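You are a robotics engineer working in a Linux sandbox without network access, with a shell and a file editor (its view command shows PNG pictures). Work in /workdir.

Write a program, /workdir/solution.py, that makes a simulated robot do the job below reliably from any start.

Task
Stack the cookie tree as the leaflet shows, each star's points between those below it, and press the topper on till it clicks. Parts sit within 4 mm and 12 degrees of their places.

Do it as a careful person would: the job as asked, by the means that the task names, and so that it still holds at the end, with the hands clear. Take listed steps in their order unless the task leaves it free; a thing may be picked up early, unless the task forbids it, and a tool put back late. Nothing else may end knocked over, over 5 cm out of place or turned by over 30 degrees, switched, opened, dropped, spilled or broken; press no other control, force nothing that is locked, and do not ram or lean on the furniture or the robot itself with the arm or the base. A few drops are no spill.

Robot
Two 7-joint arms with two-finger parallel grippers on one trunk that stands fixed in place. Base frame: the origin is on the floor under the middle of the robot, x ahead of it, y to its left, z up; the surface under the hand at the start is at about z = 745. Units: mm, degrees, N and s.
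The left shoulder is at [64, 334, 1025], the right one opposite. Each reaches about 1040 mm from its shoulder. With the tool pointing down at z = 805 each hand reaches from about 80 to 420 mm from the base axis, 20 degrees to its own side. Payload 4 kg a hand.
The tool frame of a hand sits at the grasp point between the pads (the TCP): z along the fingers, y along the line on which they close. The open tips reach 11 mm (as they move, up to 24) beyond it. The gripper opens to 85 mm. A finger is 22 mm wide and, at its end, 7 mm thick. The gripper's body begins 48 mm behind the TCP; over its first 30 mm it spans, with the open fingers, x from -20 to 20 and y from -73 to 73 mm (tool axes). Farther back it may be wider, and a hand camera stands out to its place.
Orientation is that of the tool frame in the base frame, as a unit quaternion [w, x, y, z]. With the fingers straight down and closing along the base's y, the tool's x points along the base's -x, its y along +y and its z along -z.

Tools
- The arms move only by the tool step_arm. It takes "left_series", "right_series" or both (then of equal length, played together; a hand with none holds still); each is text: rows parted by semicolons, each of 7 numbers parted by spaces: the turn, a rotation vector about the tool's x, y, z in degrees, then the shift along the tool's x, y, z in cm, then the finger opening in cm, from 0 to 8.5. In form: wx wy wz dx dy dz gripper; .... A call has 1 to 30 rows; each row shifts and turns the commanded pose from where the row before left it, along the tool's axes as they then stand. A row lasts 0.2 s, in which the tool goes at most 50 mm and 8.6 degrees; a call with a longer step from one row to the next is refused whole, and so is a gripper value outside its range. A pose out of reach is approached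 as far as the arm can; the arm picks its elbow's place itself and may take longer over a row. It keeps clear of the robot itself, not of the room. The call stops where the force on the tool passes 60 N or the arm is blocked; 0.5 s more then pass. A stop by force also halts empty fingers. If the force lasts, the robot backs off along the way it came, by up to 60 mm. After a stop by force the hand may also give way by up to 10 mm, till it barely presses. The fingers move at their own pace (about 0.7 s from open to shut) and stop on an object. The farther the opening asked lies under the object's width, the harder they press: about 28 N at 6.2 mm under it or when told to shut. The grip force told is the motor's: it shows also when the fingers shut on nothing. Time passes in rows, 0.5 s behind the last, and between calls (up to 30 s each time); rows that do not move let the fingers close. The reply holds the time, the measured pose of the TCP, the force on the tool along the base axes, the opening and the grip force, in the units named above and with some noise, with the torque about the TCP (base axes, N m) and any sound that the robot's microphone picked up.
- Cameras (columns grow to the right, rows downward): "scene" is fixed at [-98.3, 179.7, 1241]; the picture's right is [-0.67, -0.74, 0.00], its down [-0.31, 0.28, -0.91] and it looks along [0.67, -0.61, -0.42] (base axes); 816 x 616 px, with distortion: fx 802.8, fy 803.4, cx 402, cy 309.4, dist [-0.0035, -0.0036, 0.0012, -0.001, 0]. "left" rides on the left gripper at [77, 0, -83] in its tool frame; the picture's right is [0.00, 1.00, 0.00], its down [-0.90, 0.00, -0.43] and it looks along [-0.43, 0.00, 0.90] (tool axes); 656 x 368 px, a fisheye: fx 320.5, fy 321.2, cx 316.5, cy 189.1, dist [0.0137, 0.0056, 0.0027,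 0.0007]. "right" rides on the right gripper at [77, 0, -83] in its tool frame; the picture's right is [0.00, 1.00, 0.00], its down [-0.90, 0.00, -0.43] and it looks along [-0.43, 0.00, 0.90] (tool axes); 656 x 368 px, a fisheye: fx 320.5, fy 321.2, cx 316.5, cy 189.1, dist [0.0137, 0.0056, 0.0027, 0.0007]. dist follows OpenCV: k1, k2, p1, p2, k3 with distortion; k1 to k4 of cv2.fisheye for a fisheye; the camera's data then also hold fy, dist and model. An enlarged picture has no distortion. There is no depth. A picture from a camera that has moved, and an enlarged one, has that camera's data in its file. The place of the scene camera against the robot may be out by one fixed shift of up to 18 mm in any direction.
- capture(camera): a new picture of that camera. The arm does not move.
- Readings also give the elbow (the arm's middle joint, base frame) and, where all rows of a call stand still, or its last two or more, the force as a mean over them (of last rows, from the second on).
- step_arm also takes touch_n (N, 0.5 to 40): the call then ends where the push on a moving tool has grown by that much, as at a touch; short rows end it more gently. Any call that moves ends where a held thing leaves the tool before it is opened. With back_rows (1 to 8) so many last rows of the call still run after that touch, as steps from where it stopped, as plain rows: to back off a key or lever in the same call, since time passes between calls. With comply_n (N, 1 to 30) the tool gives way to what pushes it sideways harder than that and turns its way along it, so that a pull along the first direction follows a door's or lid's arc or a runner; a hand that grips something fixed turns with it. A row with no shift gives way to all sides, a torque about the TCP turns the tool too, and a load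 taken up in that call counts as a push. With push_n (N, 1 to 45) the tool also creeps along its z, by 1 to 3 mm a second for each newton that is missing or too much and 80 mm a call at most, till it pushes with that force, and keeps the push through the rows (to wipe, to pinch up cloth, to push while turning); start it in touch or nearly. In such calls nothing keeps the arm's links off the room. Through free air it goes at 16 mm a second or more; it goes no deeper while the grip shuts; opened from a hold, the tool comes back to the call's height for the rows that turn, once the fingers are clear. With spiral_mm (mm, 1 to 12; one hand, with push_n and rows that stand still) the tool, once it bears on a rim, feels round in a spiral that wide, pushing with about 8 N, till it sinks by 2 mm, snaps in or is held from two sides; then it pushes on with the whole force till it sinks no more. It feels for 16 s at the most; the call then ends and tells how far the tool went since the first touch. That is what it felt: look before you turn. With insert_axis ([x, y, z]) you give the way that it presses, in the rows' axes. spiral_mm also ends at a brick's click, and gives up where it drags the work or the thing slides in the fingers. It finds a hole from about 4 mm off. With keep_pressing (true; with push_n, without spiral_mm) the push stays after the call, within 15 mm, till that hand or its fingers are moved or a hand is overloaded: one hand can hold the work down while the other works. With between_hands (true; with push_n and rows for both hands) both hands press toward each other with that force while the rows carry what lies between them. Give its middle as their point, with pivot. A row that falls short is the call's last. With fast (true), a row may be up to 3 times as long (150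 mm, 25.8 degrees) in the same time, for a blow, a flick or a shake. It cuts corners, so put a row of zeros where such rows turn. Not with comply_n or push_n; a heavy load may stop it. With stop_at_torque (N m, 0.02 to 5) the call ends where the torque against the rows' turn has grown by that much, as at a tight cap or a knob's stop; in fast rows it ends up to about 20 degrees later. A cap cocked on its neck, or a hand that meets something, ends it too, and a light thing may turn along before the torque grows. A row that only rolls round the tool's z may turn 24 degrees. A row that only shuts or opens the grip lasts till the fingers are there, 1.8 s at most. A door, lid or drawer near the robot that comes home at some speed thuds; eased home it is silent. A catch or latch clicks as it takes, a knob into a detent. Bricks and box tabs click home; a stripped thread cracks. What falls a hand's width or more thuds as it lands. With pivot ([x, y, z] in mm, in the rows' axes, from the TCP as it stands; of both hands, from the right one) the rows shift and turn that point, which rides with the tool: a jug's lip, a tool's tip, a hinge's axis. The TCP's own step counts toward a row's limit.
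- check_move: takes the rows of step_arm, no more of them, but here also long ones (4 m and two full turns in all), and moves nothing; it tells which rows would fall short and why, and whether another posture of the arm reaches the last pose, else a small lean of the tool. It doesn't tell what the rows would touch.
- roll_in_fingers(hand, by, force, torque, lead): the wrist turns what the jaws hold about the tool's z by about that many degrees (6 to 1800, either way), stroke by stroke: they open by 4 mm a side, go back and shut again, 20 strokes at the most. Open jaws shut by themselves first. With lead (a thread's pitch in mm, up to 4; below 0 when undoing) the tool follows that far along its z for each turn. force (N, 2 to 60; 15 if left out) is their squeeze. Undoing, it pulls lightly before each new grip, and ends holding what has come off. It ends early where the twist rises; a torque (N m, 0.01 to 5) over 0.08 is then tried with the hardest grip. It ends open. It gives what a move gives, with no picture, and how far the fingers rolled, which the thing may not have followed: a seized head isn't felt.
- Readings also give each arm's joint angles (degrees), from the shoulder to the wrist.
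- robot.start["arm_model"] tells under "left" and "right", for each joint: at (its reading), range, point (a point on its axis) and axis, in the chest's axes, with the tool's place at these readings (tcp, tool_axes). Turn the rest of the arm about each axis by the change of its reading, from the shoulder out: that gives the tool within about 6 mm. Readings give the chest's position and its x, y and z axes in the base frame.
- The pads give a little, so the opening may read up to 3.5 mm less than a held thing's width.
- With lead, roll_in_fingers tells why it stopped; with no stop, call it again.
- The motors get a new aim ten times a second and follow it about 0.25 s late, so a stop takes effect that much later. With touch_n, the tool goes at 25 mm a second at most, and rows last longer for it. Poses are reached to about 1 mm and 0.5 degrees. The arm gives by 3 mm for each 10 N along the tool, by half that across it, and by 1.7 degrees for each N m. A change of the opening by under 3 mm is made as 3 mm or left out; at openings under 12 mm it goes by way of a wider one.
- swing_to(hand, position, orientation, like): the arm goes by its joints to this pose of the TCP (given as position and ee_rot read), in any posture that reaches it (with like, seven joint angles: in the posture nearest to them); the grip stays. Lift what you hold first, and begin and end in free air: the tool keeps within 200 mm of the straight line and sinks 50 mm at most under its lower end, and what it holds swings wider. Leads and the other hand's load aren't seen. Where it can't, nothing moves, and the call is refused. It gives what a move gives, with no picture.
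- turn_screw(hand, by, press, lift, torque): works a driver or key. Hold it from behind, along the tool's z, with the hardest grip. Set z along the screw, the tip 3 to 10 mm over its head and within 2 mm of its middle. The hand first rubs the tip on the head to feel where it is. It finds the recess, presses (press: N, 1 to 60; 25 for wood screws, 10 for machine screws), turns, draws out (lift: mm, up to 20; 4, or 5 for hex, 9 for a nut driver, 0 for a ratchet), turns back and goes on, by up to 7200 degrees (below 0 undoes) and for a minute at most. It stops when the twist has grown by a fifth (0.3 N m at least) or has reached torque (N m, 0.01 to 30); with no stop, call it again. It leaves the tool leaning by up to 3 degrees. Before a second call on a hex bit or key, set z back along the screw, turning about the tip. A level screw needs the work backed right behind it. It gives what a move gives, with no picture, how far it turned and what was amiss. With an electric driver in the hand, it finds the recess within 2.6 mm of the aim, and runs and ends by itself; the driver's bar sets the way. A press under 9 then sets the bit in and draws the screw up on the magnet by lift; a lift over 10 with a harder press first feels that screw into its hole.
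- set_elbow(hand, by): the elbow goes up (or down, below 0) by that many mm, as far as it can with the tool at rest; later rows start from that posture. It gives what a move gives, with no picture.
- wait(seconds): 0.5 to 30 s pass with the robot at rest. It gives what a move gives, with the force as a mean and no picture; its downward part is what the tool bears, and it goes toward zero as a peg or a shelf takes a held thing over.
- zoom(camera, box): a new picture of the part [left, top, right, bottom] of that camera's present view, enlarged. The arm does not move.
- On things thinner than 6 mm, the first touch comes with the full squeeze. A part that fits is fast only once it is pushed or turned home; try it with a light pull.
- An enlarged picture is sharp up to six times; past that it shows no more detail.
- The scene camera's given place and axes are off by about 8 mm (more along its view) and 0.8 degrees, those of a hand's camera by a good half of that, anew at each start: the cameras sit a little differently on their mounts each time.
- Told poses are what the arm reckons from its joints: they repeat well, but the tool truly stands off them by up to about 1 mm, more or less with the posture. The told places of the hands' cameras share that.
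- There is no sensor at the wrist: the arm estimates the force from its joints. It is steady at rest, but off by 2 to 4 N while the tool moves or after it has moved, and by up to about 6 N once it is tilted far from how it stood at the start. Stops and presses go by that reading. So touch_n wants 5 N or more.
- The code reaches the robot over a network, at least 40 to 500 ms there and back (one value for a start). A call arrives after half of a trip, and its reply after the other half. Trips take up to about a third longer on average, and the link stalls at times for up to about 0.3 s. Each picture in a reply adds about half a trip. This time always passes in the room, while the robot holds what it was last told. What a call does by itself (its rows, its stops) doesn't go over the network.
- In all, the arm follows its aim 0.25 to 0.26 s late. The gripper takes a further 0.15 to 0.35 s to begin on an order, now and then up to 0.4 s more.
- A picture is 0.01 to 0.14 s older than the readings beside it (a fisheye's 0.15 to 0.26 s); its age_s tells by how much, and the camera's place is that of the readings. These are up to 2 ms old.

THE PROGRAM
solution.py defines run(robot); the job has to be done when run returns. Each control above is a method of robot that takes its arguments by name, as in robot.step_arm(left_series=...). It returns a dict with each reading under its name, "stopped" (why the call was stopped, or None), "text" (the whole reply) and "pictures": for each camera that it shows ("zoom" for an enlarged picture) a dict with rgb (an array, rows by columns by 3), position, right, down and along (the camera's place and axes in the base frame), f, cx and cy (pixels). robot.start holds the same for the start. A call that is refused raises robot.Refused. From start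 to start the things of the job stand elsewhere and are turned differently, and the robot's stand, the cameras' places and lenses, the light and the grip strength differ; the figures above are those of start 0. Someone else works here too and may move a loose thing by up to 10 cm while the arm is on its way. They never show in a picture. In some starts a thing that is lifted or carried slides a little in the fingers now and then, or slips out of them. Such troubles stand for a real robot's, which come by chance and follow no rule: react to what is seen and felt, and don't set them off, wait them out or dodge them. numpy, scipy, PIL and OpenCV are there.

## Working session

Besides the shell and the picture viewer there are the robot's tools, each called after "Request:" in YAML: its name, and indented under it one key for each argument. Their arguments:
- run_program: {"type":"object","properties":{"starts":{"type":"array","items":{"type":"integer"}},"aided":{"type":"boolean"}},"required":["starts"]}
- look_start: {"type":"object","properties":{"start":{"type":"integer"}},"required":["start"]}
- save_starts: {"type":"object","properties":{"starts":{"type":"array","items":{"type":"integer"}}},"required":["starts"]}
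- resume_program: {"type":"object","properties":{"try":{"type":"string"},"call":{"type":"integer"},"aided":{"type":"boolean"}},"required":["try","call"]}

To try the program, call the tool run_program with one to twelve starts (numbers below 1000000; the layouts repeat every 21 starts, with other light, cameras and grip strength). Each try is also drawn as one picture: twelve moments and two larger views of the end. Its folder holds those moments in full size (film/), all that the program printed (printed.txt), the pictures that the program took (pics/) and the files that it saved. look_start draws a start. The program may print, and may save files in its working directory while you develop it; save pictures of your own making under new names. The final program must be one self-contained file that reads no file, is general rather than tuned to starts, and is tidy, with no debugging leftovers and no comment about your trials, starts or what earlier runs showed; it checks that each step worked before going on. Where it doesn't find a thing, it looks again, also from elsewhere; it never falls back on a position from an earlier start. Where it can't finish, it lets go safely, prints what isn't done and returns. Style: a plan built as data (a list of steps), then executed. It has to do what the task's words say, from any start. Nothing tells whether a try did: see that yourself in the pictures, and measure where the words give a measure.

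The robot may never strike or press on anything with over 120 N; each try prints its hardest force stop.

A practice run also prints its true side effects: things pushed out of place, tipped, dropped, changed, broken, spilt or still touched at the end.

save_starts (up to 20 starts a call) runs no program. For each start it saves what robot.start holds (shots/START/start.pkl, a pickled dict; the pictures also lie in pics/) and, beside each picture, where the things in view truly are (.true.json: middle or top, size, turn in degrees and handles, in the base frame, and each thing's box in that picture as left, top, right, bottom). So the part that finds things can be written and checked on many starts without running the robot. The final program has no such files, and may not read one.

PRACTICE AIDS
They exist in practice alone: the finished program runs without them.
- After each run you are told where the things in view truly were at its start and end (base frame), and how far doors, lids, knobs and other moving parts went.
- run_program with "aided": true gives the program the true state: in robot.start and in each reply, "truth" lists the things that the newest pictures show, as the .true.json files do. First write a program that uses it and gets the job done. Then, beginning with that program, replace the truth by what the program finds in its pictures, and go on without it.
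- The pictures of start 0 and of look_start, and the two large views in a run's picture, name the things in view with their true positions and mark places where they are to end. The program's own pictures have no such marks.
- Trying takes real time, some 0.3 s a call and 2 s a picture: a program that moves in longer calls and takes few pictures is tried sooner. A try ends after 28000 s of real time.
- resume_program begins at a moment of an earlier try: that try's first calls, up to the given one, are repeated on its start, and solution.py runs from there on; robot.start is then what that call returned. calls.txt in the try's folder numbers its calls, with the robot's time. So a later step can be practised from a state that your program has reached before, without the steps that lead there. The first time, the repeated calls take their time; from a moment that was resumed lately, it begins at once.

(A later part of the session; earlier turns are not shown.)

```bash
cd /workdir; cat src/a_geometry.py src/b_shapes.py src/c_vision.py
```

```text
"""Stacks the cookie tree with the right arm, guided by that hand's camera.

Lengths are in mm, angles in degrees, forces in N. A pose is a 4 x 4 matrix in the base frame.
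"""
from collections import namedtuple
from dataclasses import dataclass
from functools import cached_property, lru_cache
from itertools import cycle

import cv2
import numpy as np
from scipy.ndimage import gaussian_filter1d
from scipy.spatial.transform import Rotation

# ---------------------------------------------------------------- poses

X, Y, UP = np.eye(3)
inverse, length = np.linalg.inv, np.linalg.norm


def unit(vectors):
    return vectors / (length(vectors, axis=-1, keepdims=True) + 1e-12)


def wrap(angle, period=360):
    return (angle + period / 2) % period - period / 2


def turn(vector):
    return Rotation.from_rotvec(np.asarray(vector, float), degrees=True).as_matrix()


def turn_vector(axes):
    return Rotation.from_matrix(axes).as_rotvec(degrees=True)


def bearing(vector):
    return np.degrees(np.arctan2(vector[1], vector[0]))


def heading(angle):
    return turn(UP * angle)[:, 0]


def pose(position=(0, 0, 0), axes=np.eye(3)):
    frame = np.eye(4)
    frame[:3, :3], frame[:3, 3] = axes, position
    return frame


def upright(position, yaw=0):
    return pose(position, turn(UP * yaw))


def placed(frame, points):
    return np.asarray(points, float) @ frame[:3, :3].T + frame[:3, 3]


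def shifted(frame, shift):
    return pose(frame[:3, 3] + shift, frame[:3, :3])


def nudged(frame, step, axes=np.eye(3)):
    """The frame shifted by step[:3] and turned about its origin by step[3:], both along axes."""
    return pose(frame[:3, 3] + axes @ step[:3], turn(axes @ step[3:]) @ frame[:3, :3])


def blend(first, second, share):
    way = np.append(second[:3, 3] - first[:3, 3], turn_vector(second[:3, :3] @ first[:3, :3].T))
    return nudged(first, share * way)


def raised(frame, height):
    """The frame lifted to the height, unless it is higher already."""
    return shifted(frame, UP * max(0, height - frame[2, 3]))


def apart(first, second):
    return length(first[:3, 3] - second[:3, 3])


def lean(frame):
    return np.degrees(np.arccos(np.clip(frame[2, 2], -1, 1)))


def yaw_of(frame):
    return bearing(frame[:3, 1]) - 90


def pointing(azimuth, tilt):
    """Tool axes with the fingers tilted toward azimuth and the camera behind them."""
    return turn(UP * azimuth) @ turn(Y * (180 - tilt))


def grid(*ranges):
    return np.stack(np.meshgrid(*ranges, indexing='ij'), -1).reshape(-1, len(ranges)).astype(float)


def circle(radius, height, count=60):
    angles = np.arange(count) * 2 * np.pi / count
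    return np.column_stack([radius * np.cos(angles), radius * np.sin(angles), np.full(count, height)])


def lathed(*profile):
    return np.vstack([circle(radius, height) for radius, height in profile])


def box_points(middle, half, gap=6):
    """Points all over the faces of a box."""
    points = grid(*[np.linspace(-1, 1, int(2 * side / gap) + 2) for side in half])
    return points[abs(points).max(1) == 1] * half + middle


# ---------------------------------------------------------------- shapes of the things

TABLE = 745.
BOARD_HALF = np.array([135., 130., 5.])
RISER_RADIUS, RISER_HEIGHT = 14., 6.
STAND_RADIUS, STAND_HEIGHT, DOWEL_LENGTH = 70., 22., 152.
LEAFLET_WIDTH, LEAFLET_HEIGHT, LEAFLET_LEAN = 420., 297., 28.
TIP_HEIGHT = TABLE + STAND_HEIGHT + DOWEL_LENGTH


def silhouette(solids, eye, count):
    """Points and tangents of the outer contour of a union of convex solids, seen from `eye`."""
    along = unit(np.vstack(solids).mean(0) - eye)
    aside = unit(np.cross(along, np.eye(3)[abs(along).argmin()]))
    basis = np.array([aside, np.cross(along, aside)]).T

    def flat(points):
        return (points - eye) @ basis / ((points - eye) @ along)[:, None] * length(eye)

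    hulls = [solid[cv2.convexHull(flat(solid).astype(np.float32), returnPoints=False)[:, 0]] for solid in solids]
    sides = [np.roll(flat(hull), -1, 0) - flat(hull) for hull in hulls]
    gap = sum(length(side, axis=1).sum() for side in sides) / count
    contours = []
    for index, (hull, side) in enumerate(zip(hulls, sides)):
        ends = np.append(0, np.cumsum(length(side, axis=1)))
        marks = np.interp(np.arange(gap / 2, ends[-1], gap), ends, np.arange(len(ends)))
        corner = marks.astype(int)
        edges = (np.roll(hull, -1, 0) - hull)[corner]
        points = hull[corner] + edges * (marks - corner)[:, None]
        outside = flat(points) + .4 * unit(side[corner])[:, ::-1] * [1, -1]
        free = np.ones(len(points), bool)
        for other in set(range(len(hulls))) - {index}:
            offsets = outside[:, None] - flat(hulls[other])
            free &= (sides[other][:, 0] * offsets[..., 1] < sides[other][:, 1] * offsets[..., 0]).any(1)
        contours.append(np.hstack([points, unit(edges)])[free])
    return np.hsplit(np.vstack(contours), 2)


def rim(radius, height, count):
    points = circle(radius, height, count)
    return points, unit(np.cross(UP, points))


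def line(start, end, count):
    return np.linspace(start, end, count), np.tile(unit(np.subtract(end, start)), (count, 1))


def joined(*outlines):
    return [np.vstack(part) for part in zip(*outlines)]


class Shape:
    """A thing made of convex solids, known by its silhouette. `marks` are further shapes on it."""
    channel, marks, soft = 'colour', (), False

    def __init__(self, *solids, detail=140):
        self.solids, self.detail = solids, detail

    def outline(self, eye):
        return silhouette(self.solids, eye, self.detail)


class Icing:
    """The green top of a star cookie; the origin is the middle of the cookie's underside."""
    channel, soft = 'green', True
    TOP, FOOT, HOLE = 11.0, 10.15, 5.2
    PEARL = lathed((2.1, 11), (1.9, 11.8), (1, 12.6))[::3]

    def __init__(self, apex, notch, pearls):
        middles = circle(pearls, 0, 6)
        self.marks = [Shape(*[self.PEARL + middle for middle in middles], detail=200)]
        corners = circle(1, 0, 12) * np.tile([apex, notch], 6)[:, None]
        sides = np.roll(corners, -1, 0) - corners
        shares = np.linspace(.1, .9, 12)
        points = (corners[:, None] + sides[:, None] * shares[:, None]).reshape(-1, 3)
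        clear = (length(points[:, None] - middles, axis=2).min(1) > 3.8) & (length(points, axis=1) < apex - 5)
        self.points, self.tangents = points[clear], np.repeat(unit(sides), len(shares), 0)[clear]

    def outline(self, eye):
        hole, around = rim(self.HOLE, 0, 12)
        points, tangents = joined((self.points, self.tangents), (hole, -around))
        facing = (np.cross(tangents, UP) * (eye - points)).sum(1) > 0
        return points + np.where(facing, self.FOOT, self.TOP)[:, None] * UP, -tangents


class Mint(Shape):
    """A ring with rounded rims; the origin is its middle."""
    RADIUS, HEIGHT, ROUND, HOLE = 12.49, 12.0, 2.0, 4.9

    def __init__(self):
        quarter = np.radians([0, 30, 60, 90])
        radii = self.RADIUS - self.ROUND * (1 - np.cos(quarter))
        heights = self.HEIGHT / 2 - self.ROUND * (1 - np.sin(quarter))
        super().__init__(lathed(*zip(radii, heights), *zip(radii, -heights)))

    def outline(self, eye):
        """The silhouette and, of the face that is turned to the eye, the near lip of the hole."""
        side = np.sign(eye[2])
        steep = np.arctan2(abs(eye[2]) - self.HEIGHT / 2, length(eye[:2]))
        points, tangents = rim(self.HOLE + self.ROUND * (1 - np.sin(steep)),
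                               side * (self.HEIGHT / 2 - self.ROUND * (1 - np.cos(steep))), 60)
        near = (points[:, :2] @ unit(eye[:2]) > (2 if steep < 1.2 else -9)) & (steep > .2)
        return joined(super().outline(eye), (points[near], tangents[near]))


def spike(count, apex, notch, blunt):
    """The corners of one blunted point of a star."""
    foot = notch * heading(180 / count)[:2]
    half = np.array([foot, [apex, 0] + (foot - [apex, 0]) * blunt / (apex - foot[0])])
    return np.vstack([half, half[::-1] * [1, -1]])


def all_round(count, points):
    return [placed(upright((0, 0, 0), 360 * k / count), points) for k in range(count)]


def prism(corners, *layers):
    """A solid between the corners and the axis, built of layers (height, how far drawn in)."""
    inward = np.array([[.9, .7], [1.6, .3], [1.6, -.3], [.9, -.7]])
    return np.vstack([np.insert(np.vstack([corners - inward * inset, [0, 0]]), 2, height, 1) for height, inset in layers])


class Cookie(Shape):
    """A star cookie without its icing; the origin is the middle of its underside."""
    THICKNESS = 9.8

    def __init__(self, radius):
        corners = spike(6, 1.02 * radius + 2, .466 * radius + 2, .02 * radius + 3.8)
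        super().__init__(*all_round(6, prism(corners, (0, 0), (self.THICKNESS, 0))), detail=200)
        flanks = [line(start, end, 10) for points in all_round(6, np.insert(corners, 2, 0, 1)) for start, end in (points[:2], points[2:])]
        self.inner = joined(rim(5, 0, 24), *[(points[1:-1], tangents[1:-1]) for points, tangents in flanks])

    def outline(self, eye):
        """The silhouette and, if the underside shows, its edges."""
        return joined(super().outline(eye), *[self.inner] * int(eye[2] < 0))


def topper_shape():
    """A star in the x-z plane on a round socket; the origin is the middle of the socket's mouth."""
    stood = pose(UP * 31.25, np.array([UP, X, Y]).T)
    star = all_round(5, prism(spike(5, 21, 10.15, .57), (-5, 1.4), (-4.2, 0), (4.2, 0), (5, 1.4)))
    socket = lathed((9.6, 0), (10.1, .5), (10.1, 16), (7, 20))
    return Shape(socket, *[placed(stood, solid) for solid in star], detail=360)


class Dowel(Shape):
    """The tip and the sides of the top `shown` mm of the dowel; the origin is the tip."""

    def __init__(self, shown):
        super().__init__(lathed((2.03, 0), (4.02, -4), (4.02, -shown)))
        self.shown = shown

    def outline(self, eye):
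        points, tangents = super().outline(eye)
        above_cut = points[:, 2] > .01 - self.shown
        return points[above_cut], tangents[above_cut]


class Lines:
    """A thing known by edges that show from any side."""
    channel, marks, soft = 'colour', (), False

    def __init__(self, *outlines):
        self.points, self.tangents = joined(*outlines)

    def outline(self, eye):
        return self.points, self.tangents


CORNERS = grid([-1, 1], [-1, 1], [-1, 1])
BOARD = Shape(CORNERS * BOARD_HALF)
RISER = lathed((RISER_RADIUS, 0), (RISER_RADIUS, RISER_HEIGHT))
STAND_SOLIDS = [lathed((4, 0), (4, -DOWEL_LENGTH)), lathed((STAND_RADIUS, 0), (STAND_RADIUS, STAND_HEIGHT)) - UP * (TIP_HEIGHT - TABLE)]
STAND = Lines(rim(STAND_RADIUS - 1, -DOWEL_LENGTH, 40), line(UP * -140, UP * -5, 10))
LEAFLET = Lines(line((0, -205, 0), (0, 205, 0), 24),
                *[line((0, y, 5), (0, y, 200), 12) for y in (-LEAFLET_WIDTH / 2, LEAFLET_WIDTH / 2)])
LEAFLET_STRIPS = [CORNERS * [3, LEAFLET_WIDTH / 2, 5] + UP * height for height in np.arange(5, LEAFLET_HEIGHT, 10)]


# ---------------------------------------------------------------- the hand, and the parts that it takes

WIDE_OPEN, FINGER_GAP = 85., 15.
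GRAZING = .17
HAND_BLOCKS = [((0, 0, -63), (22, 75, 15)), ((-43, 0, -105), (13, 18, 22)),
               ((80, 0, -104), (12, 15, 21)), ((85, 0, -114), (19, 15, 8)), ((59, 0, -158), (24, 48, 16))]

Grip = namedtuple('Grip', 'hand width squeeze cost stacks', defaults=[True])


@dataclass(eq=False)
class Kind:
    name: str
    shape: object    # what it is best measured by
    body: Shape
    radius: float
    foot: float      # height of the origin above the underside
    height: float    # what it adds to the tree
    rests: list      # ways in which it may lie on a spot
    falls: list      # further ways, once it has fallen
    turns: list      # turns that leave it looking the same
    grips: list

    def seen_as(self, frame, *eyes):
        """The shape to look for: its best one, unless that is an icing turned away or seen nearly edge-on."""
        steepness = unit(placed(inverse(frame), eyes) - UP * Icing.TOP)[:, 2].min()
        return self.shape if steepness > GRAZING else self.body


@dataclass(eq=False)
class Part:
    kind: Kind
    frame: np.ndarray

    @property
    def solids(self):
        return [placed(self.frame, solid) for solid in self.kind.body.solids]

    @property
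    def points(self):
        return np.vstack(self.solids)

    @property
    def middle(self):
        return (self.points.min(0) + self.points.max(0)) / 2

    @property
    def bottom(self):
        return self.points[:, 2].min()


@dataclass(eq=False)
class Hold(Part):
    """A part in the fingers: its frame is in the tool's axes, and `stretch` is how the grip deforms it."""
    grip: Grip
    stretch: tuple = (0, 0, 0)


def finger_reach(opening):
    """How far the finger tips stand out beyond the TCP."""
    return 24 - .935 * (57.15 - np.sqrt(57.15 ** 2 - (opening / 2 - 5.1) ** 2))


def finger_blocks(opening):
    """Middle and half size, in the tool frame, of both pads and of the links behind them."""
    tip, inner = finger_reach(opening), opening / 2
    blocks = [((0, inner + 3.8, tip - 19), (11, 3.6, 19)), ((0, inner + 14, tip - 42), (14, 9, 28)),
              ((0, inner / 2 + 14, -58), (20, inner / 2 + 14, 12))]
    return [(np.multiply(middle, (1, side, 1)), np.array(half)) for middle, half in blocks for side in (-1, 1)]


@lru_cache
def hand_points(*openings):
    """Points over the whole hand, in the tool frame, with the fingers at each of the openings."""
    points = [box_points(*block) for block in HAND_BLOCKS]
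    points.append(lathed(*[(42, height) for height in range(-78, -310, -8)]))
    for opening in openings:
        fingers = np.vstack([box_points(*block, gap=4) for block in finger_blocks(opening)])
        rounded = (abs(fingers[:, 0]) > 10.9) & (fingers[:, 2] > finger_reach(opening) - .1)
        points.append(fingers - rounded[:, None] * np.sign(fingers) * [1.5, 0, 1.5])
    return np.vstack(points)


def pinch(point, tilt, width, inset=(0, 0)):
    """The hand's pose that has the point between its pads, so far inside their lowest corners (across, along)."""
    axes = pointing(0, tilt)
    return pose(point - axes @ [11 - inset[0], 0, finger_reach(width) - inset[1]], axes)


def laid(body, axes):
    """The pose in these axes in which the body rests on the origin."""
    points = np.vstack(body.solids) @ axes.T
    return pose(-np.append((points.min(0) + points.max(0))[:2] / 2, points[:, 2].min()), axes)


def star_kind(name, radius):
    """A star is held by two neighbouring points, which leaves its hole free for the dowel.

    The further grips take one that has fallen, to lay it down afresh.
    """
    apex, notch, pearls, width = .989 * radius - .42, .466 * radius - .24, .7085 * radius + 2.82, radius + 2.6
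    body, flip = Cookie(radius), pose(UP * Cookie.THICKNESS, turn(X * 180))
    tips, between = (-.866 * radius, 0, 5.5), upright((0, 0, 0), 30)
< truncated lines 396-425 >
...up by its side points."""
    shape = topper_shape()
    return Kind('topper', shape, shape, 28, 0, 52, rests=[upright((0, 0, 0), yaw) for yaw in range(0, 180, 12)],
                falls=[laid(shape, turn(UP * yaw) @ turn(X * 96)) for yaw in range(0, 360, 12)],
                turns=[upright((0, 0, 0), yaw) for yaw in (0, 180)],
                grips=[Grip(pinch((-11, 0, 24), 0, 10), 10, 8, 0),
                       *[Grip(upright((0, 0, 0), 90) @ pinch(UP * 37.6, tilt, 39, inset), 39, 7, cost, stacks=False)
                         for tilt, inset, cost in ((-62, (4, 2), 0), (-90, (11, 2.5), 2), (90, (11, 2.5), 8),
                                                   (-132, (18, 2), 10), (132, (4, 2), 10))]])


STARS = [star_kind(name, radius) for name, radius in
         (('giant', 62.5), ('large', 55), ('broad', 47.5), ('medium', 40), ('small', 32.5), ('tiny', 26))]
MINT, TOPPER = mint_kind(), topper_kind()
STACK = [kind for star in STARS for kind in (star, MINT)] + [TOPPER]


# ---------------------------------------------------------------- pictures and model fitting

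NEAR, FAR = (2, 1.2, .7, .5), (3, 2, 1.2, .7, .5)
VIEW_SLACK, EDGE_BIAS = .5, 1 / 2500
CLEAR_SIGHT, FAIR_SIGHT = .6, .45

Edges = namedtuple('Edges', 'view points pixels normals weights scale')
Fit = namedtuple('Fit', 'frame support stretch', defaults=[(0, 0, 0)])


def sample(image, pixels):
    pixels = np.nan_to_num(pixels).clip(-1e4, 1e4).astype(np.float32)
    return cv2.remap(image, pixels[..., 0], pixels[..., 1], cv2.INTER_LINEAR, borderMode=cv2.BORDER_REPLICATE)


class Lens:
    """Projects points into a picture taken from the pose `camera`."""

    def __init__(self, picture, camera):
        self.camera = camera
        self.focal = np.array([picture['f'], picture.get('fy', picture['f'])])
        self.middle = np.array([picture['cx'], picture['cy']])
        self.size = np.array(picture['rgb'].shape[1::-1])
        self.bend = [*picture['dist'][::-1], 1] if picture.get('model') == 'fisheye' else None

    @property
    def eye(self):
        return self.camera[:3, 3]

    def project(self, points):
        local = (points - self.eye) @ self.camera[:3, :3]
        if self.bend is None:
            return local[..., :2] / np.maximum(local[..., 2:], 1) * self.focal + self.middle
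        aside = length(local[..., :2], axis=-1, keepdims=True) + 1e-9
        angle = np.arctan2(aside, local[..., 2:])
        return local[..., :2] / aside * angle * np.polyval(self.bend, angle ** 2) * self.focal + self.middle

    def ray(self, pixel):
        flat = (pixel - self.middle) / self.focal
        if self.bend is not None:
            angle = bent = length(flat) + 1e-9
            for _ in range(5):
                angle = bent / np.polyval(self.bend, angle ** 2)
            flat = flat / bent * np.tan(angle)
        return self.camera[:3, :3] @ np.append(flat, 1)

    def at_height(self, pixel, height):
        ray = self.ray(pixel)
        return self.eye + ray * (height - self.eye[2]) / ray[2]

    def pixels_per_mm(self, point):
        return length(np.diff(self.project(np.array([point, point + self.camera[:3, 0]])), axis=0))

    def frames(self, pixels, margin=3):
        return np.all((pixels > margin) & (pixels < self.size - 1 - margin), axis=-1)


class View(Lens):
    """A picture of the hand camera. The fingers, and any further blinds (frame, half size), block its sight."""

    def __init__(self, picture, told, correction, hand, opening):
        super().__init__(picture, told @ correction)
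        self.told, self.hand = told, hand
        self.blinds = [(hand @ pose(middle), half + .2) for middle, half in finger_blocks(opening)]
        self.colour = picture['rgb'].astype(np.float32)
        self.fields = {}

    @cached_property
    def green(self):
        red, green, blue = cv2.split(cv2.GaussianBlur(self.colour, (0, 0), .5))
        return (300 * (green - red) / (red + green + blue + 30))[..., None]

    @cached_property
    def gold(self):
        _, green, blue = cv2.split(cv2.GaussianBlur(self.colour, (0, 0), 1))
        yellow = np.log((green + 8) / (blue + 8))
        return yellow - np.median(yellow)

    def shows(self, points):
        seen = self.frames(self.project(points))
        for frame, half in self.blinds:
            eye = placed(inverse(frame), self.eye)
            way = placed(inverse(frame), points) - eye + 1e-9
            low, high = (-half - eye) / way, (half - eye) / way
            enters, leaves = np.minimum(low, high).max(-1), np.maximum(low, high).min(-1)
            seen &= ~((enters < leaves) & (enters < 1) & (leaves > 0))
        return seen

    def clear_of(self, solids):
        """The mask of the pixels that show neither the solids nor the fingers."""
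        mask = np.ones(self.size[::-1], np.uint8)
        for solid in solids + [placed(frame, CORNERS * half) for frame, half in self.blinds]:
            pixels = self.project(solid)
            if self.frames(pixels, -100).any():
                cv2.fillConvexPoly(mask, cv2.convexHull(pixels.round().astype(np.int32)), 0)
        return cv2.erode(mask, np.ones((7, 7))) > 0

    def gradient(self, channel):
        """Per pixel and colour the gradient as a complex number, and the level of its noise."""
        if channel not in self.fields:
            smooth = cv2.GaussianBlur(getattr(self, channel), (0, 0), .8)
            across, down = (np.atleast_3d(cv2.Sobel(smooth, -1, *order, scale=1 / 8)) for order in ((1, 0), (0, 1)))
            slope = across + 1j * down
            self.fields[channel] = slope, max(.6, float(np.percentile(length(slope, axis=2), 35)))
        return self.fields[channel]

    def directions(self, channel, blur):
        """Edge directions (as doubled angles), near 1 in size on an edge whatever its contrast."""
        key = channel, round(blur, 1)
        if key not in self.fields:
            slope, noise = self.gradient(channel)
            field = (slope ** 2).sum(2) / ((abs(slope) ** 2).sum(2) + (3 * noise) ** 2)
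            self.fields[key] = cv2.GaussianBlur(np.dstack([field.real, field.imag]), (0, 0), blur)
        return self.fields[key]

    def outline(self, points, tangents):
        """Pixels and unit normals of an outline, as complex numbers for the normals."""
        pixels = self.project(points)
        along = unit(self.project(points + .2 * tangents) - pixels)
        return pixels, along[..., 0] * 1j - along[..., 1]


def visible_outline(shape, frame, view):
    own, tangents = shape.outline(placed(inverse(frame), view.eye))
    points = placed(frame, own)
    seen = view.shows(points)
    return own[seen], *view.outline(points[seen], tangents[seen] @ frame[:3, :3].T)


def find_edges(shape, frame, view, reach):
    """For each point of the shape's outline the best edge within `reach` across it."""
    own, pixels, normals = visible_outline(shape, frame, view)
    scale = view.pixels_per_mm(frame[:3, 3])
    normals = np.column_stack([normals.real, normals.imag])
    if not len(own):
        return Edges(view, own, pixels, normals, np.zeros(0), scale)
    reach = max(reach * scale, 2)
    across = np.arange(-np.ceil(reach) - 3, np.ceil(reach) + 3.1, .5)
    line = pixels[:, None] + across[:, None] * normals[:, None]
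    along = normals[:, None, ::-1] * [1, -1] * np.clip(.25 * scale, .4, 2)
    image = getattr(view, shape.channel)
    profile = np.mean([np.atleast_3d(sample(image, line + k * along)) for k in range(-2, 3)], 0)
    slope = 2 * gaussian_filter1d(profile, 1.8, axis=1, order=1, mode='nearest')
    slope = length(slope, axis=2) if shape.channel == 'colour' else np.maximum(slope[..., 0], 0)
    before, here, after = slope[:, :-2], slope[:, 1:-1], slope[:, 2:]
    noise = view.gradient(shape.channel)[1]
    strength = here ** 2 / (here ** 2 + (3 * noise) ** 2)
    across = across[1:-1]
    merit = strength * here ** .5 * np.exp(-(across / reach) ** 2) * (here >= before) * (here > after) * (abs(across) <= reach)
    best = np.arange(len(own)), merit.argmax(1)
    bend = np.minimum(before + after - 2 * here, -1e-6)[best]
    offset = across[best[1]] + np.clip(.25 * (before - after)[best] / bend, -.5, .5)
    return Edges(view, own, pixels + offset[:, None] * normals, normals, strength[best] * (merit[best] > 0), scale)


def misses(edges, frame):
    """How far, in mm, the outline's points lie off the edges found for them."""
    return ((edges.view.project(placed(frame, edges.points)) - edges.pixels) * edges.normals).sum(1) / edges.scale


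def solve(errors, found, step, spread, reach):
    """Robust least squares: the step, expected within `spread` of zero, that makes the errors least."""
    weights = np.concatenate([e.weights / (.4 ** 2 + (2 / e.scale) ** 2) for e in found])
    slack = np.concatenate([np.full(len(e.weights), max(reach / 2, 1 / e.scale)) for e in found])
    error, free = errors(step), np.eye(len(step))[np.flatnonzero(spread)]
    slopes = np.column_stack([(errors(step + .01 * unit_step) - error) * 100 for unit_step in free])
    prior, change = np.diag(1 / np.square(free @ spread)), np.zeros(len(free))
    for _ in range(6):
        weighted = slopes.T * weights / (1 + ((error + slopes @ change) / slack) ** 2) ** 2
        change = -np.linalg.solve(weighted @ slopes + prior, weighted @ error + prior @ free @ step)
    return step + change @ free


def support(edges, frame):
    """The share of the visible outline that lies on an edge."""
    hits = edges.weights * np.exp(-(misses(edges, frame) / max(.35, 1 / edges.scale)) ** 2)
    return hits.sum() / max(len(hits), 30)


def deformation(stretch):
    """A cookie narrowed in its plane along some line (the first two numbers) and grown all round, in per cent."""
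    along, askew, grown = stretch
    size = 100 + grown - np.hypot(np.hypot(along, askew), .3) + .3
    return pose(axes=np.array([[size + along, askew, 0], [askew, size - along, 0], 100 * UP]) / 100)


def refine(shape, guess, views, spread, axes=np.eye(3), reaches=NEAR, stretch=(0, 0, 0), give=(1, 1, 0)):
    """Fits the shape to the edges of the views; `spread` says how far it may shift and turn along the axes.

    The stretch of a soft shape may change by `give`. Blur may move all edges in or out a little,
    and all views but the last may be a little out of place.
    """
    def drawn(step):
        frame = nudged(guess, step[:6], axes) @ deformation(stretch + step[6:9])
        offsets = np.append(step[10:], [0, 0]).reshape(-1, 2)
        return [shifted(frame, view.camera[:3, :2] @ offset) for view, offset in zip(views, offsets)]

    def errors(step):
        return np.concatenate([misses(edges, frame) for edges, frame in zip(found, cycle(drawn(step)))]) + step[9]

    spread = np.hstack([spread, np.multiply(give, shape.soft), EDGE_BIAS * apart(guess, views[-1].camera),
                        np.full(2 * len(views) - 2, VIEW_SLACK)])
    step = np.zeros(len(spread))
    for reach in reaches:
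        layers = [shape, *shape.marks] if reach < 2 else [shape]
        found = [find_edges(layer, frame, view, reach) for layer in layers for view, frame in zip(views, drawn(step))]
        step = solve(errors, found, step, spread, reach).clip(-4 * spread, 4 * spread)
    agreement = np.mean([support(edges, frame) for edges, frame in zip(found, drawn(step))])
    return Fit(nudged(guess, step[:6], axes), agreement, stretch + step[6:9])


def slide(shape, guess, view, reach, level=True):
    """Slides the guess over the picture, at its height or its distance, to where its outline fits best."""
    _, pixels, normals = visible_outline(shape, guess, view)
    if len(pixels) < 20:
        return Fit(guess, 0)
    scale = view.pixels_per_mm(guess[:3, 3])
    blur = max(.7, round(max(.5, reach / 20 - .6) * scale, 0))
    steps = np.arange(0, reach * scale + blur, 1.4 * blur)
    shifts = grid(*[np.concatenate([-steps[:0:-1], steps])] * 2)
    pixels, normals = pixels[::2], normals[::2] ** 2
    spots = pixels + shifts[:, None]
    seen = sample(view.directions(shape.channel, blur), spots) * view.frames(spots)[..., None]
    scores = (seen[..., 0] @ normals.real + seen[..., 1] @ normals.imag) / len(pixels)
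    pixel = view.project(guess[:3, 3]) + shifts[scores.argmax()]
    position = (view.at_height(pixel, guess[2, 3]) if level else
                view.eye + unit(view.ray(pixel)) * length(guess[:3, 3] - view.eye))
    return Fit(pose(position, guess[:3, :3]), scores.max())


def best(fits):
    return max(fits, key=lambda fit: fit.support, default=Fit(None, 0))


def crossing(views, fits):
    """Where the lines of sight to the fits meet; where they hardly part, the fits' own depth decides."""
    matrix, sums = np.zeros((3, 3)), np.zeros(3)
    for view, fit in zip(views, fits):
        ray = unit(fit.frame[:3, 3] - view.eye)
        across = np.eye(3) - .998 * np.outer(ray, ray)
        matrix, sums = matrix + across, sums + across @ fit.frame[:3, 3]
    return np.linalg.solve(matrix, sums)


def candidates(shape, guesses, views, reach, tilt=6):
    """Looks for the shape within `reach` of each guess; fits the first and the likeliest to all the views."""
    first, *others = [[slide(shape, guess, view, reach) for view in views] for guess in guesses]
    others.sort(key=lambda fits: -sum(fit.support for fit in fits))
    return [refine(shape, pose(crossing(views, fits), fits[0].frame[:3, :3]), views, [3, 3, 3, tilt, tilt, 6], reaches=FAR)
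            for fits in (first, *others[:3 + len(others) // 50])]


def locate(shape, guesses, views, reach, tilt=6):
    return best(candidates(shape, guesses, views, reach, tilt))


def settled(shape, fit, views):
    """The fit made level, if it is nearly so and the views bear that out."""
    over = pose(axes=turn(X * 180 * (lean(fit.frame) > 90)))
    if lean(fit.frame @ over) > 6:
        return fit
    guess = upright(fit.frame[:3, 3], yaw_of(fit.frame @ over)) @ over
    level = refine(shape, guess, views, [2, 2, 2, 0, 0, 3], stretch=fit.stretch)
    return level if level.support > fit.support - .05 else fit


def calibrate(shape, guess, views):
    """The correction of the camera's told pose that makes all views agree on a level star at its height."""
    fits = [locate(shape, [guess], [view], 22, tilt=2) for view in views]
    good = [(fit, view) for fit, view in zip(fits, views) if fit.support > .6]
    found = [find_edges(layer, fit.frame, view, .5) for fit, view in good for layer in (shape, *shape.marks)]
    if len(good) < len(views) - 1:
        return None

    def errors(step):
        for edges in found:
            edges.view.camera = edges.view.told @ nudged(np.eye(4), step[:6])
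        return np.concatenate([misses(edges, nudged(guess, step[6:])) for edges in found])

    step = np.zeros(12)
    for reach in (60, 20, 6, 3, 3):
        step = solve(errors, found, step, [3, 3, 3, .3, .3, .3, 9, 9, 0, 0, 0, 5], reach)
    return nudged(np.eye(4), step[:6]) if np.median(abs(errors(step))) < 1 else None
```

```bash
cd /workdir; sed -n 275,328p src/b_shapes.py; cat src/d_detect.py src/e_arm.py
```

```text
def star_kind(name, radius):
    """A star is held by two neighbouring points, which leaves its hole free for the dowel.

    The further grips take one that has fallen, to lay it down afresh.
    """
    apex, notch, pearls, width = .989 * radius - .42, .466 * radius - .24, .7085 * radius + 2.82, radius + 2.6
    body, flip = Cookie(radius), pose(UP * Cookie.THICKNESS, turn(X * 180))
    tips, between = (-.866 * radius, 0, 5.5), upright((0, 0, 0), 30)
    grips = [Grip(between @ pinch(tips, 20, width, (6.07, 2.05)), width, 7, 0)]
    grips += [Grip(side @ between @ pinch(tips, tilt, width, inset), width, 7, cost, stacks=False)
              for side, cost in ((np.eye(4), 1), (flip, 0))
              for tilt, inset in ((40, (4, 2)), (47, (3.5, 2)), (70, (8, 5)), (90, (11, 7)))]
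    attitudes = np.vstack([grid([0], [0], range(0, 60, 6)), grid(range(0, 360, 60), [14], range(0, 60, 10)),
                           grid(range(0, 360, 30), [28], range(0, 60, 10)), grid(range(0, 360, 20), [45, 62, 76], [30]),
                           grid(range(0, 180, 12), [90], [30])])
    return Kind(f'{name} star', Icing(apex, notch, pearls), body, radius, 0, 10.8,
                rests=[upright((0, 0, 0), yaw) for yaw in range(0, 60, 6)],
                falls=[laid(body, turn(UP * yaw) @ turn(Y * (tilt + over)) @ turn(UP * spin))
                       for yaw, tilt, spin in attitudes for over in (0, 180)],
                turns=[upright((0, 0, 0), yaw) for yaw in range(0, 360, 60)], grips=grips)


def mint_kind():
    """A mint is held across its middle, with the hand leaning back from the dowel."""
    shape, grips = Mint(), []
    for tilt in (38, 30, 22, 50, 62, 75, 90):
        for lift in (1.5, 3.5):
            back = ((6 - lift) * np.cos(np.radians(tilt)) - 2.2) / np.sin(np.radians(tilt))
            grips.append(Grip(pinch((-back, 0, lift - 6), tilt, 25), 25, 8, abs(tilt - 38) / 8 + 2 * (lift > 2)))
    leaning = [pose(UP * 12, turn(UP * yaw) @ turn(Y * tilt)) for tilt in (30, 48, 68) for yaw in range(0, 360, 24)]
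    standing = [pose(UP * 12.5, turn(UP * yaw) @ turn(Y * 90)) for yaw in range(0, 180, 18)]
    return Kind('mint', shape, shape, 12.5, 6, 12, rests=[pose(UP * 6), *leaning, *standing], falls=[],
                turns=[pose(axes=turn(X * flip) @ turn(UP * yaw)) for flip in (0, 180) for yaw in range(0, 360, 10)],
                grips=grips)


def topper_kind():
    """The topper is held from above by the flat faces of its star; a fallen one is stood up by its side points."""
    shape = topper_shape()
    return Kind('topper', shape, shape, 28, 0, 52, rests=[upright((0, 0, 0), yaw) for yaw in range(0, 180, 12)],
                falls=[laid(shape, turn(UP * yaw) @ turn(X * 96)) for yaw in range(0, 360, 12)],
                turns=[upright((0, 0, 0), yaw) for yaw in (0, 180)],
                grips=[Grip(pinch((-11, 0, 24), 0, 10), 10, 8, 0),
                       *[Grip(upright((0, 0, 0), 90) @ pinch(UP * 37.6, tilt, 39, inset), 39, 7, cost, stacks=False)
                         for tilt, inset, cost in ((-62, (4, 2), 0), (-90, (11, 2.5), 2), (90, (11, 2.5), 8),
                                                   (-132, (18, 2), 10), (132, (4, 2), 10))]])


STARS = [star_kind(name, radius) for name, radius in
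         (('giant', 62.5), ('large', 55), ('broad', 47.5), ('medium', 40), ('small', 32.5), ('tiny', 26))]
MINT, TOPPER = mint_kind(), topper_kind()
STACK = [kind for star in STARS for kind in (star, MINT)] + [TOPPER]


# ---------------------------------------------------------------- finding things in wide pictures

WORK_AREA = np.array([[290., -1080.], [930., 120.]])
TABLE_MIDDLE = np.array([540., -480., TABLE])


def in_work_area(points):
    return np.all((points[..., :2] > WORK_AREA[0]) & (points[..., :2] < WORK_AREA[1]), axis=-1)


def table_grid(cell, height):
    xs, ys = (np.arange(low, high, cell) for low, high in WORK_AREA.T)
    return grid(xs, ys, [height]).reshape(len(xs), len(ys), 3)


def scan(shape, axes, spots, views):
    """Tries the shape in each of the axes at each spot, and gives the pose that most edges agree with."""
    fits = []
    for attitude in axes:
        points, tangents = spots[:, None] + shape.points @ attitude.T, shape.tangents @ attitude.T
        votes, seen = 0, 0
        for view in views:
            pixels, normals = view.outline(points, tangents)
            field, inside = sample(view.directions('colour', 2), pixels), view.frames(pixels)
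            votes += ((field[..., 0] * (normals ** 2).real + field[..., 1] * (normals ** 2).imag) * inside).sum(1)
            seen += inside.sum(1)
        scores = votes / (seen + len(tangents))
        fits.append(Fit(pose(spots[scores.argmax()], attitude), scores.max()))
    return best(fits)


def nearest_views(views, point, count=3):
    def worth(view):
        return view.shows(point + circle(70, 0, 12)).mean() * unit(view.eye - point)[2]
    return [view for view in sorted(views, key=worth)[-count:] if worth(view) > .15] or views


def find_stand(views):
    """The pose of the dowel's tip."""
    spots = grid(np.arange(340, 850, 6), np.arange(-950, 50, 6), [TIP_HEIGHT])
    rough = scan(STAND, [np.eye(3)], spots, views).frame
    views = nearest_views(views, rough[:3, 3] - UP * 100)
    rough = refine(STAND, rough, views, [9, 9, 0, 0, 0, 0], reaches=(6, 4, 3)).frame
    return refine(Dowel(DOWEL_LENGTH), rough, views, [3, 3, 1, 0, 0, 0], reaches=(3, 2, 1))


def find_leaflet(views):
    """The pose of the middle of the leaflet's lower edge."""
    axes = [turn(UP * yaw) @ turn(Y * LEAFLET_LEAN) for yaw in range(-9, 10, 3)]
    rough = scan(LEAFLET, axes, grid(np.arange(680, 920, 6), np.arange(-760, -140, 8), [TABLE + 2]), views).frame
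    views = nearest_views(views, rough[:3, 3])
    return refine(LEAFLET, rough, views, [9, 9, 1, 0, 2, 3], reaches=(10, 6, 4, 2))


def find_boards(views):
    """The poses of the two boards: the largest patches that are browner than the table."""
    cell = 4
    points = table_grid(cell, TABLE + 2 * BOARD_HALF[2])
    weights = np.array([view.shows(points) * unit(view.eye - points)[..., 2] ** 10 + 1e-9 for view in views])
    colours = np.array([sample(view.colour, view.project(points)) for view in views])
    brown = (np.log((colours[..., 1] + 5) / (colours[..., 2] + 5)) * weights).sum(0) / weights.sum(0)
    wood = np.clip((brown - np.percentile(brown, 40) - .1) / .15, 0, 1).astype(np.float32)
    offsets = grid(*[np.arange(-55, 56) * cell] * 2, [0])
    boards = []
    for _ in range(2):
        fits = []
        for yaw in range(0, 90, 3):
            out = abs(offsets @ turn(UP * yaw)).max(1).reshape(111, 111) - BOARD_HALF[:2].mean()
            scores = cv2.filter2D(wood, -1, (out < 0) - 1. * ((out > 0) & (out < 20)), borderType=cv2.BORDER_CONSTANT)
            spot = points[np.unravel_index(scores.argmax(), scores.shape)]
            fits.append(Fit(upright(spot - UP * BOARD_HALF[2], yaw), scores.max()))
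        rough = best(fits).frame
        near = nearest_views(views, rough[:3, 3], 4)
        boards.append(best(refine(BOARD, rough @ upright((0, 0, 0), yaw), near, [9, 9, .3, 0, 0, 4],
                                  reaches=(7, 5, 3, 2)) for yaw in (0, 90)))
        wood[abs(placed(inverse(rough), points)).max(2) < BOARD_HALF[0] + 5] = 0
    return boards


def distinct(spots, gap):
    """The places of the spots (score, place), the highest score first, without those near a better one."""
    kept = []
    for _, point in sorted(spots, key=lambda spot: -spot[0]):
        if all(length(point - other) > gap for other in kept):
            kept.append(point)
    return kept


def blobs(view, mask, height, smallest):
    """Area in square mm and place, at the given height, of each patch of the mask."""
    count, _, stats, middles = cv2.connectedComponentsWithStats(mask.astype(np.uint8))
    for index in range(1, count):
        if stats[index, cv2.CC_STAT_AREA] < 30 or unit(view.ray(middles[index]))[2] > -.5:
            continue
        point, right, down = (view.at_height(middles[index] + step, height) for step in ([0, 0], [1, 0], [0, 1]))
        area = stats[index, cv2.CC_STAT_AREA] * length(np.cross(right - point, down - point))
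        if area > smallest and in_work_area(point):
            yield area, point


def green_spots(views, known, radius):
    masks = [(view.green[..., 0] > 0) & view.clear_of(known) for view in views]
    return distinct([spot for view, mask in zip(views, masks) for spot in blobs(view, mask, TABLE + 27, 250)], .7 * radius)


def gold_spots(views, known, radius):
    masks = [(view.gold > .95) & view.clear_of(known) for view in views]
    return distinct([spot for view, mask in zip(views, masks) for spot in blobs(view, mask, TABLE + 30, 120)], 1.2 * radius)


def odd_spots(views, known, radius):
    """Places with sharp edges in all directions that the known solids do not account for."""
    def blurred(image, spread=4):
        return cv2.GaussianBlur(image.astype(np.float32), (0, 0), spread)

    cell = 3
    points, votes, weights = table_grid(cell, TABLE + 11), 0, .05
    for view in views:
        (slope, noise), clear, pixels = view.gradient('colour'), view.clear_of(known), view.project(points)
        faint = (3 * noise) ** 2 + (.08 * blurred(view.colour).mean(2)) ** 2
        field = clear * (slope ** 2).sum(2) / ((abs(slope) ** 2).sum(2) + faint)
        oddness = blurred(abs(field)) - np.hypot(blurred(field.real), blurred(field.imag))
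        weight = sample(blurred(clear) ** 2, pixels) * view.frames(pixels) * unit(view.eye - points)[..., 2] ** 2
        votes, weights = votes + weight * sample(oddness, pixels), weights + weight
    scores = blurred(votes / weights, radius / 2 / cell)
    peaks = (scores == cv2.dilate(scores, np.ones((7, 7)))) & (scores > .05) & (length(points - TABLE_MIDDLE, axis=2) < 570)
    return distinct(zip(scores[peaks], points[peaks]), 1.6 * radius)


def plain_side_shows(kind, frame, views):
    """Whether a view looks onto the underside of a star in this pose, and finds it not green."""
    view = min(views, key=lambda view: unit(placed(inverse(frame), view.eye))[2])
    face = view.project(placed(frame, circle(.35 * kind.radius, 0, 12)))
    return unit(placed(inverse(frame), view.eye))[2] < -GRAZING and np.median(sample(view.green, face[None])) < 0


def identify(kinds, ground, views):
    """The part of one of the kinds that the views show near this point of the ground, however it lies."""
    for fallen in (False, True):
        found = []
        for kind in kinds:
            guesses = [shifted(way, ground) for way in (kind.falls if fallen else kind.rests)]
            shapes = [kind.seen_as(guess, *[view.eye for view in views]) for guess in guesses]
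            for shape in set(shapes):
                own = [guess for guess, other in zip(guesses, shapes) if other is shape]
                found += [(fit, kind, shape) for fit in candidates(shape, own, views, 22 + fallen * kind.radius / 4)
                          if fit.support > CLEAR_SIGHT and TABLE - 3.5 < Part(kind, fit.frame).bottom < ground[2] + 25
                          and (shape is kind.shape or plain_side_shows(kind, fit.frame, views))]
        if found:
            fit, kind, shape = max(found, key=lambda option: option[0].support)
            return Part(kind, settled(shape, fit, views).frame)
    return None


# ---------------------------------------------------------------- the arm and its camera

SHOULDER = np.array([60., -335., 1025.])
UPPER_ARM, FOREARM, WRIST_TO_TCP = 420., 314., 309.5

Posture = namedtuple('Posture', 'span bearing bend roll')


class Trouble(Exception):
    """Something did not go as it should; the step may be tried again."""


def posture(hand):
    """How the right arm, with its elbow up, stands to bring the hand to this pose."""
    wrist = placed(hand, UP * -WRIST_TO_TCP) - SHOULDER
    span, along = length(wrist), unit(wrist)
    cosine = min(1, (UPPER_ARM ** 2 + span ** 2 - FOREARM ** 2) / (2 * UPPER_ARM * span))
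    elbow = UPPER_ARM * (cosine * along + np.sqrt(1 - cosine ** 2) * unit(UP - along * along[2]))
    forearm = unit(wrist - elbow) @ hand[:3, :3]
    return Posture(span, bearing(wrist), np.degrees(np.arccos(forearm[2])), bearing(forearm))


def strain(hand):
    """0 for an easy pose of the right arm; from 1 on a joint is too near its limit."""
    span, _, bend, roll = posture(hand)
    return max(0, (span - 660) / 60, (330 - span) / 65, (bend - 95) / 17, (28 - bend) / 18, (abs(roll) - 140) / 28)


def swing_between(start, goal):
    """The turn about the vertical from one pose to the other that keeps the wrist off its end stop."""
    before, after = posture(start), posture(goal)
    expected = after.roll - before.roll + after.bearing - before.bearing
    return expected + wrap(yaw_of(goal) - yaw_of(start) - expected)


def way(start, goal, swing=0, stride=40, twist=8):
    """Poses along the straight line to the goal, turning about the vertical by `swing` and for the rest."""
    rest = turn_vector((turn(UP * swing) @ start[:3, :3]).T @ goal[:3, :3])
    count = int(max(apart(start, goal) / stride, (abs(swing) + length(rest)) / twist)) + 1
    return [pose(start[:3, 3] + share * (goal - start)[:3, 3], turn(UP * swing * share) @ start[:3, :3] @ turn(rest * share))
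            for share in np.arange(1, count + 1) / count]


def eased(hand):
    """The pose with the fingers straight down, drawn in to where the wrist can turn freely."""
    out = (hand[:3, 3] - SHOULDER) * [1, 1, 0]
    return pose(hand[:3, 3] - unit(out) * max(0, length(out) - 480), pointing(yaw_of(hand), 0))


def through(knots, stride, twist):
    return [step for start, goal in zip(knots, knots[1:]) for step in way(start, goal, swing_between(start, goal), stride, twist)]


class Arm:
    """One arm, moved through poses. `hand` is where it is, `aim` where it was last sent."""

    def __init__(self, robot, side):
        self.robot, self.side = robot, side
        self.sounds = ''
        self.read(robot.start)
        self.aim, self.grip = self.hand, WIDE_OPEN

    def read(self, reply):
        axes = Rotation.from_quat(np.roll(reply[f'{self.side}_ee_rot'], -1)).as_matrix()
        self.hand = pose(reply[f'{self.side}_position'], axes)
        self.opening = reply[f'{self.side}_opening']
        self.sounds += str(reply.get('heard') or '')

    def series(self, poses):
        steps = [inverse(before) @ after for before, after in zip([self.aim, *poses], poses)]
        rows = [(*turn_vector(step[:3, :3]), *step[:3, 3] / 10, self.grip / 10) for step in steps]
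        return {f'{self.side}_series': '; '.join(' '.join(f'{value:.4f}' for value in row) for row in rows)}

    def follow(self, poses, **options):
        """Runs through the poses, and tells why if it did not get to their end."""
        for first in range(0, len(poses), 30):
            batch = poses[first:first + 30]
            reply = self.robot.step_arm(**self.series(batch), **options)
            self.read(reply)
            if reply['stopped'] or apart(self.hand, batch[-1]) > 7:
                self.aim = self.hand
                return reply['stopped'] or 'the arm fell short'
            self.aim = blend(batch[-1], self.hand, .25)
        return None

    def move(self, *poses, **options):
        stopped = self.follow([*poses, poses[-1]], **options)
        if stopped:
            raise Trouble(stopped)

    def glide(self, goal, stride=25):
        self.move(*way(self.aim, goal, stride=stride, twist=5))

    def feel(self, goal, force=8, stride=10):
        """Goes to the goal slowly, and tells whether a touch ended the move early."""
        return bool(self.follow(way(self.aim, goal, stride=stride, twist=2) + [goal], touch_n=force))

    def home_in(self, goal):
        """A short move whose remaining error the next move makes up for in full."""
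        self.glide(goal, stride=4)
        self.aim = self.hand

        self.grip = min(opening, WIDE_OPEN)
        self.follow([self.aim])

    def press(self, force):
        self.follow([self.aim] * 6, push_n=force)
        self.aim = self.hand

    def reaches(self, poses):
        thinned = poses[::-1][::len(poses) // 12 + 1][::-1]
        return 'fall short' not in self.robot.check_move(**self.series(thinned))['text']


class Camera:
    """The camera on an arm's hand; `correction` takes its told pose to its true one."""

    def __init__(self, arm):
        self.arm, self.picture = arm, arm.robot.start['pictures'][arm.side]
        self.told_mount, self.count = inverse(arm.hand) @ self.told(self.picture), 0
        self.correction = np.eye(4)

    @staticmethod
    def told(picture):
        axes = np.column_stack([picture[name] for name in ('right', 'down', 'along')])
        return pose(picture['position'], Rotation.from_matrix(axes).as_matrix())

    @property
    def mount(self):
        return self.told_mount @ self.correction

    @property
    def eye(self):
        return self.mount[:3, 3]

    def view(self, picture):
        told = self.told(picture)
        self.count += 1
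        self.told_mount = blend(self.told_mount, inverse(self.arm.hand) @ told, 1 / self.count)
        return View(picture, told, self.correction, told @ inverse(self.told_mount), self.arm.opening)

    def capture(self):
        return self.view(self.arm.robot.capture(camera=self.arm.side)['pictures'][self.arm.side])

    def zoom(self, points, margin):
        """An enlarged picture of the points and of `margin` mm around them."""
        lens, middle = Lens(self.picture, self.arm.hand @ self.mount), np.mean(points, 0)
        pixels = lens.project(points)
        half = max(55, np.ptp(pixels, axis=0).max() / 2 + margin * lens.pixels_per_mm(middle))
        half = np.minimum(half, lens.size / 2)
        centre = np.clip((pixels.min(0) + pixels.max(0)) / 2, half, lens.size - half)
        box = [int(value) for value in (*(centre - half), *(centre + half))]
        return self.view(self.arm.robot.zoom(camera=self.arm.side, box=box)['pictures']['zoom'])

    def facing(self, point, axes, distance):
        """The hand's pose, in these axes, that has the point in the middle of the picture."""
        return pose(point - axes @ placed(self.mount, UP * distance), axes)
```

```bash
cd /workdir; cat src/f_scene.py
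```

```text
# ---------------------------------------------------------------- what stands where, and room for the hand

SAFE_HEIGHT = TIP_HEIGHT + 20
MARGINS = {12: 0, 7: 1, 4: 2.5, 2: 5}


class Relief:
    """The height of what stands on each square mm of the table, everything widened by a margin."""
    CORNER, SIZE = np.array([0, -1400]), np.array([1200, 1900])

    def __init__(self, solids, margin):
        self.heights = np.full(self.SIZE[::-1], TABLE, np.float32)
        for solid in sorted(solids, key=lambda solid: solid[:, 2].max()):
            hull, top = cv2.convexHull(self.cells(solid)), float(solid[:, 2].max())
            cv2.fillConvexPoly(self.heights, hull, top)
            cv2.polylines(self.heights, [hull], True, top, 2 * margin)

    def cells(self, points):
        return (points[:, :2] - self.CORNER).round().clip(0, self.SIZE - 1).astype(np.int32)

    def under(self, points):
        columns, rows = self.cells(points).T
        return self.heights[rows, columns]

    def room(self, points):
        """How far the points could sink before one of them touches something."""
        return (points[:, 2] - self.under(points)).min()

    def hides(self, point, eye):
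        return self.room(point + unit(eye - point) * np.arange(0, length(eye - point), 2)[:, None]) < 0


class Scene:
    """The fixtures, the parts stacked so far and the loose parts, as they were last seen."""

    def __init__(self):
        self.tip = self.leaflet = None
        self.boards, self.risers, self.loose, self.tree = [], [], [], []

    @property
    def stacked_height(self):
        return sum(part.kind.height for part in self.tree)

    def seat(self, kind, yaw):
        """Where a part of this kind comes to lie as the next one on the dowel."""
        return upright(self.tip + UP * (self.stacked_height + kind.foot - DOWEL_LENGTH), yaw)

    def seat_yaws(self, kind):
        """Stars go between the points below. For the others this puts the fingers where there is room."""
        stars = [yaw_of(part.frame) for part in self.tree if part.kind.radius > MINT.radius]
        if not stars:
            first = yaw_of(self.leaflet) + 90
        elif kind is TOPPER:
            first = stars[0]
        else:
            first = stars[-1] + (0 if kind is MINT else 30)
        return first + np.arange(0, 360, 60)

    def missing(self, kinds):
        """Those of the kinds of which a part is neither on the tree nor known to lie about."""
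        known = [part.kind for part in self.tree + self.loose]
        return [kind for kind in kinds if known.count(kind) < STACK.count(kind)]

    def add(self, part):
        """Notes a loose part, and the riser that it must lie on if it is a star clear of its board."""
        if all(apart(part.frame, other.frame) > 11 for other in self.loose + self.tree):
            gap = part.bottom - self.relief(1).under(part.middle[None])[0]
            if part.kind in STARS and lean(part.frame) < 1 and abs(gap - RISER_HEIGHT) < 3:
                self.risers.append(np.append(part.frame[:2, 3], TABLE + 2 * BOARD_HALF[2]))
            if -3 < gap < 0:
                part.frame = shifted(part.frame, UP * -gap)
            self.loose.append(part)

    def move_tree(self, tip):
        for part in self.tree:
            part.frame = shifted(part.frame, tip - self.tip)
        self.tip = tip

    def solids(self, without=None):
        """All that is known to be on the table, but for the boards."""
        solids = [solid for part in self.tree + self.loose if part is not without for solid in part.solids]
        solids += [RISER + foot for foot in self.risers]
        if self.tip is not None:
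            solids += [solid + self.tip for solid in STAND_SOLIDS] + [placed(self.leaflet, strip) for strip in LEAFLET_STRIPS]
        return solids

    def relief(self, margin, without=None):
        return Relief([placed(board, BOARD.solids[0]) for board in self.boards] + self.solids(without), margin)

    def free_spots(self, radius):
        """Points of the table and the boards with level ground and nothing standing on it within the radius."""
        bare, wide = self.relief(1), self.relief(int(radius) + 20)
        spots = grid(range(380, 700, 30), range(-880, -100, 30), [0])
        spots[:, 2] = [bare.under(spot + circle(.6 * radius + 8, 0, 12)).min() for spot in spots]
        return spots[wide.under(spots) < np.minimum(spots[:, 2] + 1, TABLE + 12)]


class Planner:
    """Rates poses of the hand by the room around it and by the strain on the arm."""

    def __init__(self, scene, without=None):
        self.scene, self.reliefs = scene, {margin: scene.relief(margin, without) for margin in MARGINS}

    def cost(self, hand, grip):
        """Infinite unless the hand can come down to this pose from above and work its fingers there."""
        if hand[2, 2] > -.3:
            return np.inf
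        effort = max(strain(hand), strain(raised(hand, SAFE_HEIGHT + 50)))
        if effort > 1.25:
            return np.inf
        points = placed(hand, hand_points(grip.width, grip.width + FINGER_GAP))
        crowding = next((cost for margin, cost in MARGINS.items() if self.reliefs[margin].room(points) > .7), np.inf)
        return crowding + 3 * effort + 20 * (effort > 1) + abs(wrap(posture(hand).roll + 120)) / 100

    def placings(self, kind, grip, held):
        """Cost and seat of each way to put the part, held so, on the tree; the best first."""
        seats = [self.scene.seat(kind, yaw) for yaw in self.scene.seat_yaws(kind) if grip.stacks]
        rated = [(self.cost(seat @ inverse(held), grip), seat) for seat in seats]
        return sorted([option for option in rated if option[0] < np.inf], key=lambda option: option[0])


def laying(hold):
    """The poses of the hand that lay the held part on the origin, the right way up.

    Where the wrist cannot tilt that far, the part is stood on its edge and laid over, swivelling in the fingers.
    """
    axis = hold.frame[:3, 2]
    levels = wrap(np.degrees(np.arctan2(-axis[0], -axis[2])) + np.array([0, 180 * (hold.kind is MINT)]))
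    tilt, level = min(zip(levels.clip(-70, 40), levels), key=lambda pair: abs(pair[0] - pair[1]))
    hand, width = pose(axes=pointing(0, tilt)), hold.grip.width
    points, lowest = placed(hand, hold.points), placed(hand, hand_points(width, width + FINGER_GAP))[:, 2].min()
    edge, pads = points[points[:, 2].argmin()], placed(hand, UP * (finger_reach(width) - 4))
    foot = edge + turn(Y * (tilt - level)) @ (points.mean(0) - edge)
    foot[2] = min(edge[2] + .5, lowest - 1)
    first, *arc = [shifted(hand, turn(Y * angle) @ (pads - edge) + edge - pads - foot) for angle in np.linspace(0, tilt - level, 15)]
    return [first] + [step for step in arc if step[2, 3] + lowest > 3]


def grasps(scene, kind, eye, tried):
    """The ways (part, its frame as the grip needs it, grip) to take a part of this kind; the best first.

    The camera, at `eye` on the hand, should see the part, and the hand should not come as it did in `tried`.
    """
    planner, options = Planner(scene), []
    costs = [min([cost for cost, _ in planner.placings(kind, grip, inverse(grip.hand))], default=50)
             for grip in kind.grips]
    for part in [part for part in scene.loose if part.kind is kind]:
        planner, itself = Planner(scene, without=part), Relief(part.solids, 1)
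        sights = part.middle + circle(kind.radius / 2, 5, 4)
        for frame in [part.frame @ symmetry for symmetry in kind.turns]:
            for grip, placing in zip(kind.grips, costs):
                hand = frame @ grip.hand
                cost = planner.cost(hand, grip)
                if cost < np.inf and itself.room(placed(hand, hand_points(grip.width + FINGER_GAP))) > 0:
                    hidden = sum(planner.reliefs[2].hides(point, placed(hand, eye)) for point in sights)
                    again = sum(apart(hand, old) < 25 and abs(swing_between(old, hand)) < 45 for old in tried)
                    options.append((cost + grip.cost + placing + 3 * hidden + 20 * again, part, frame, grip))
    return [option[1:] for option in sorted(options, key=lambda option: option[0])]
```

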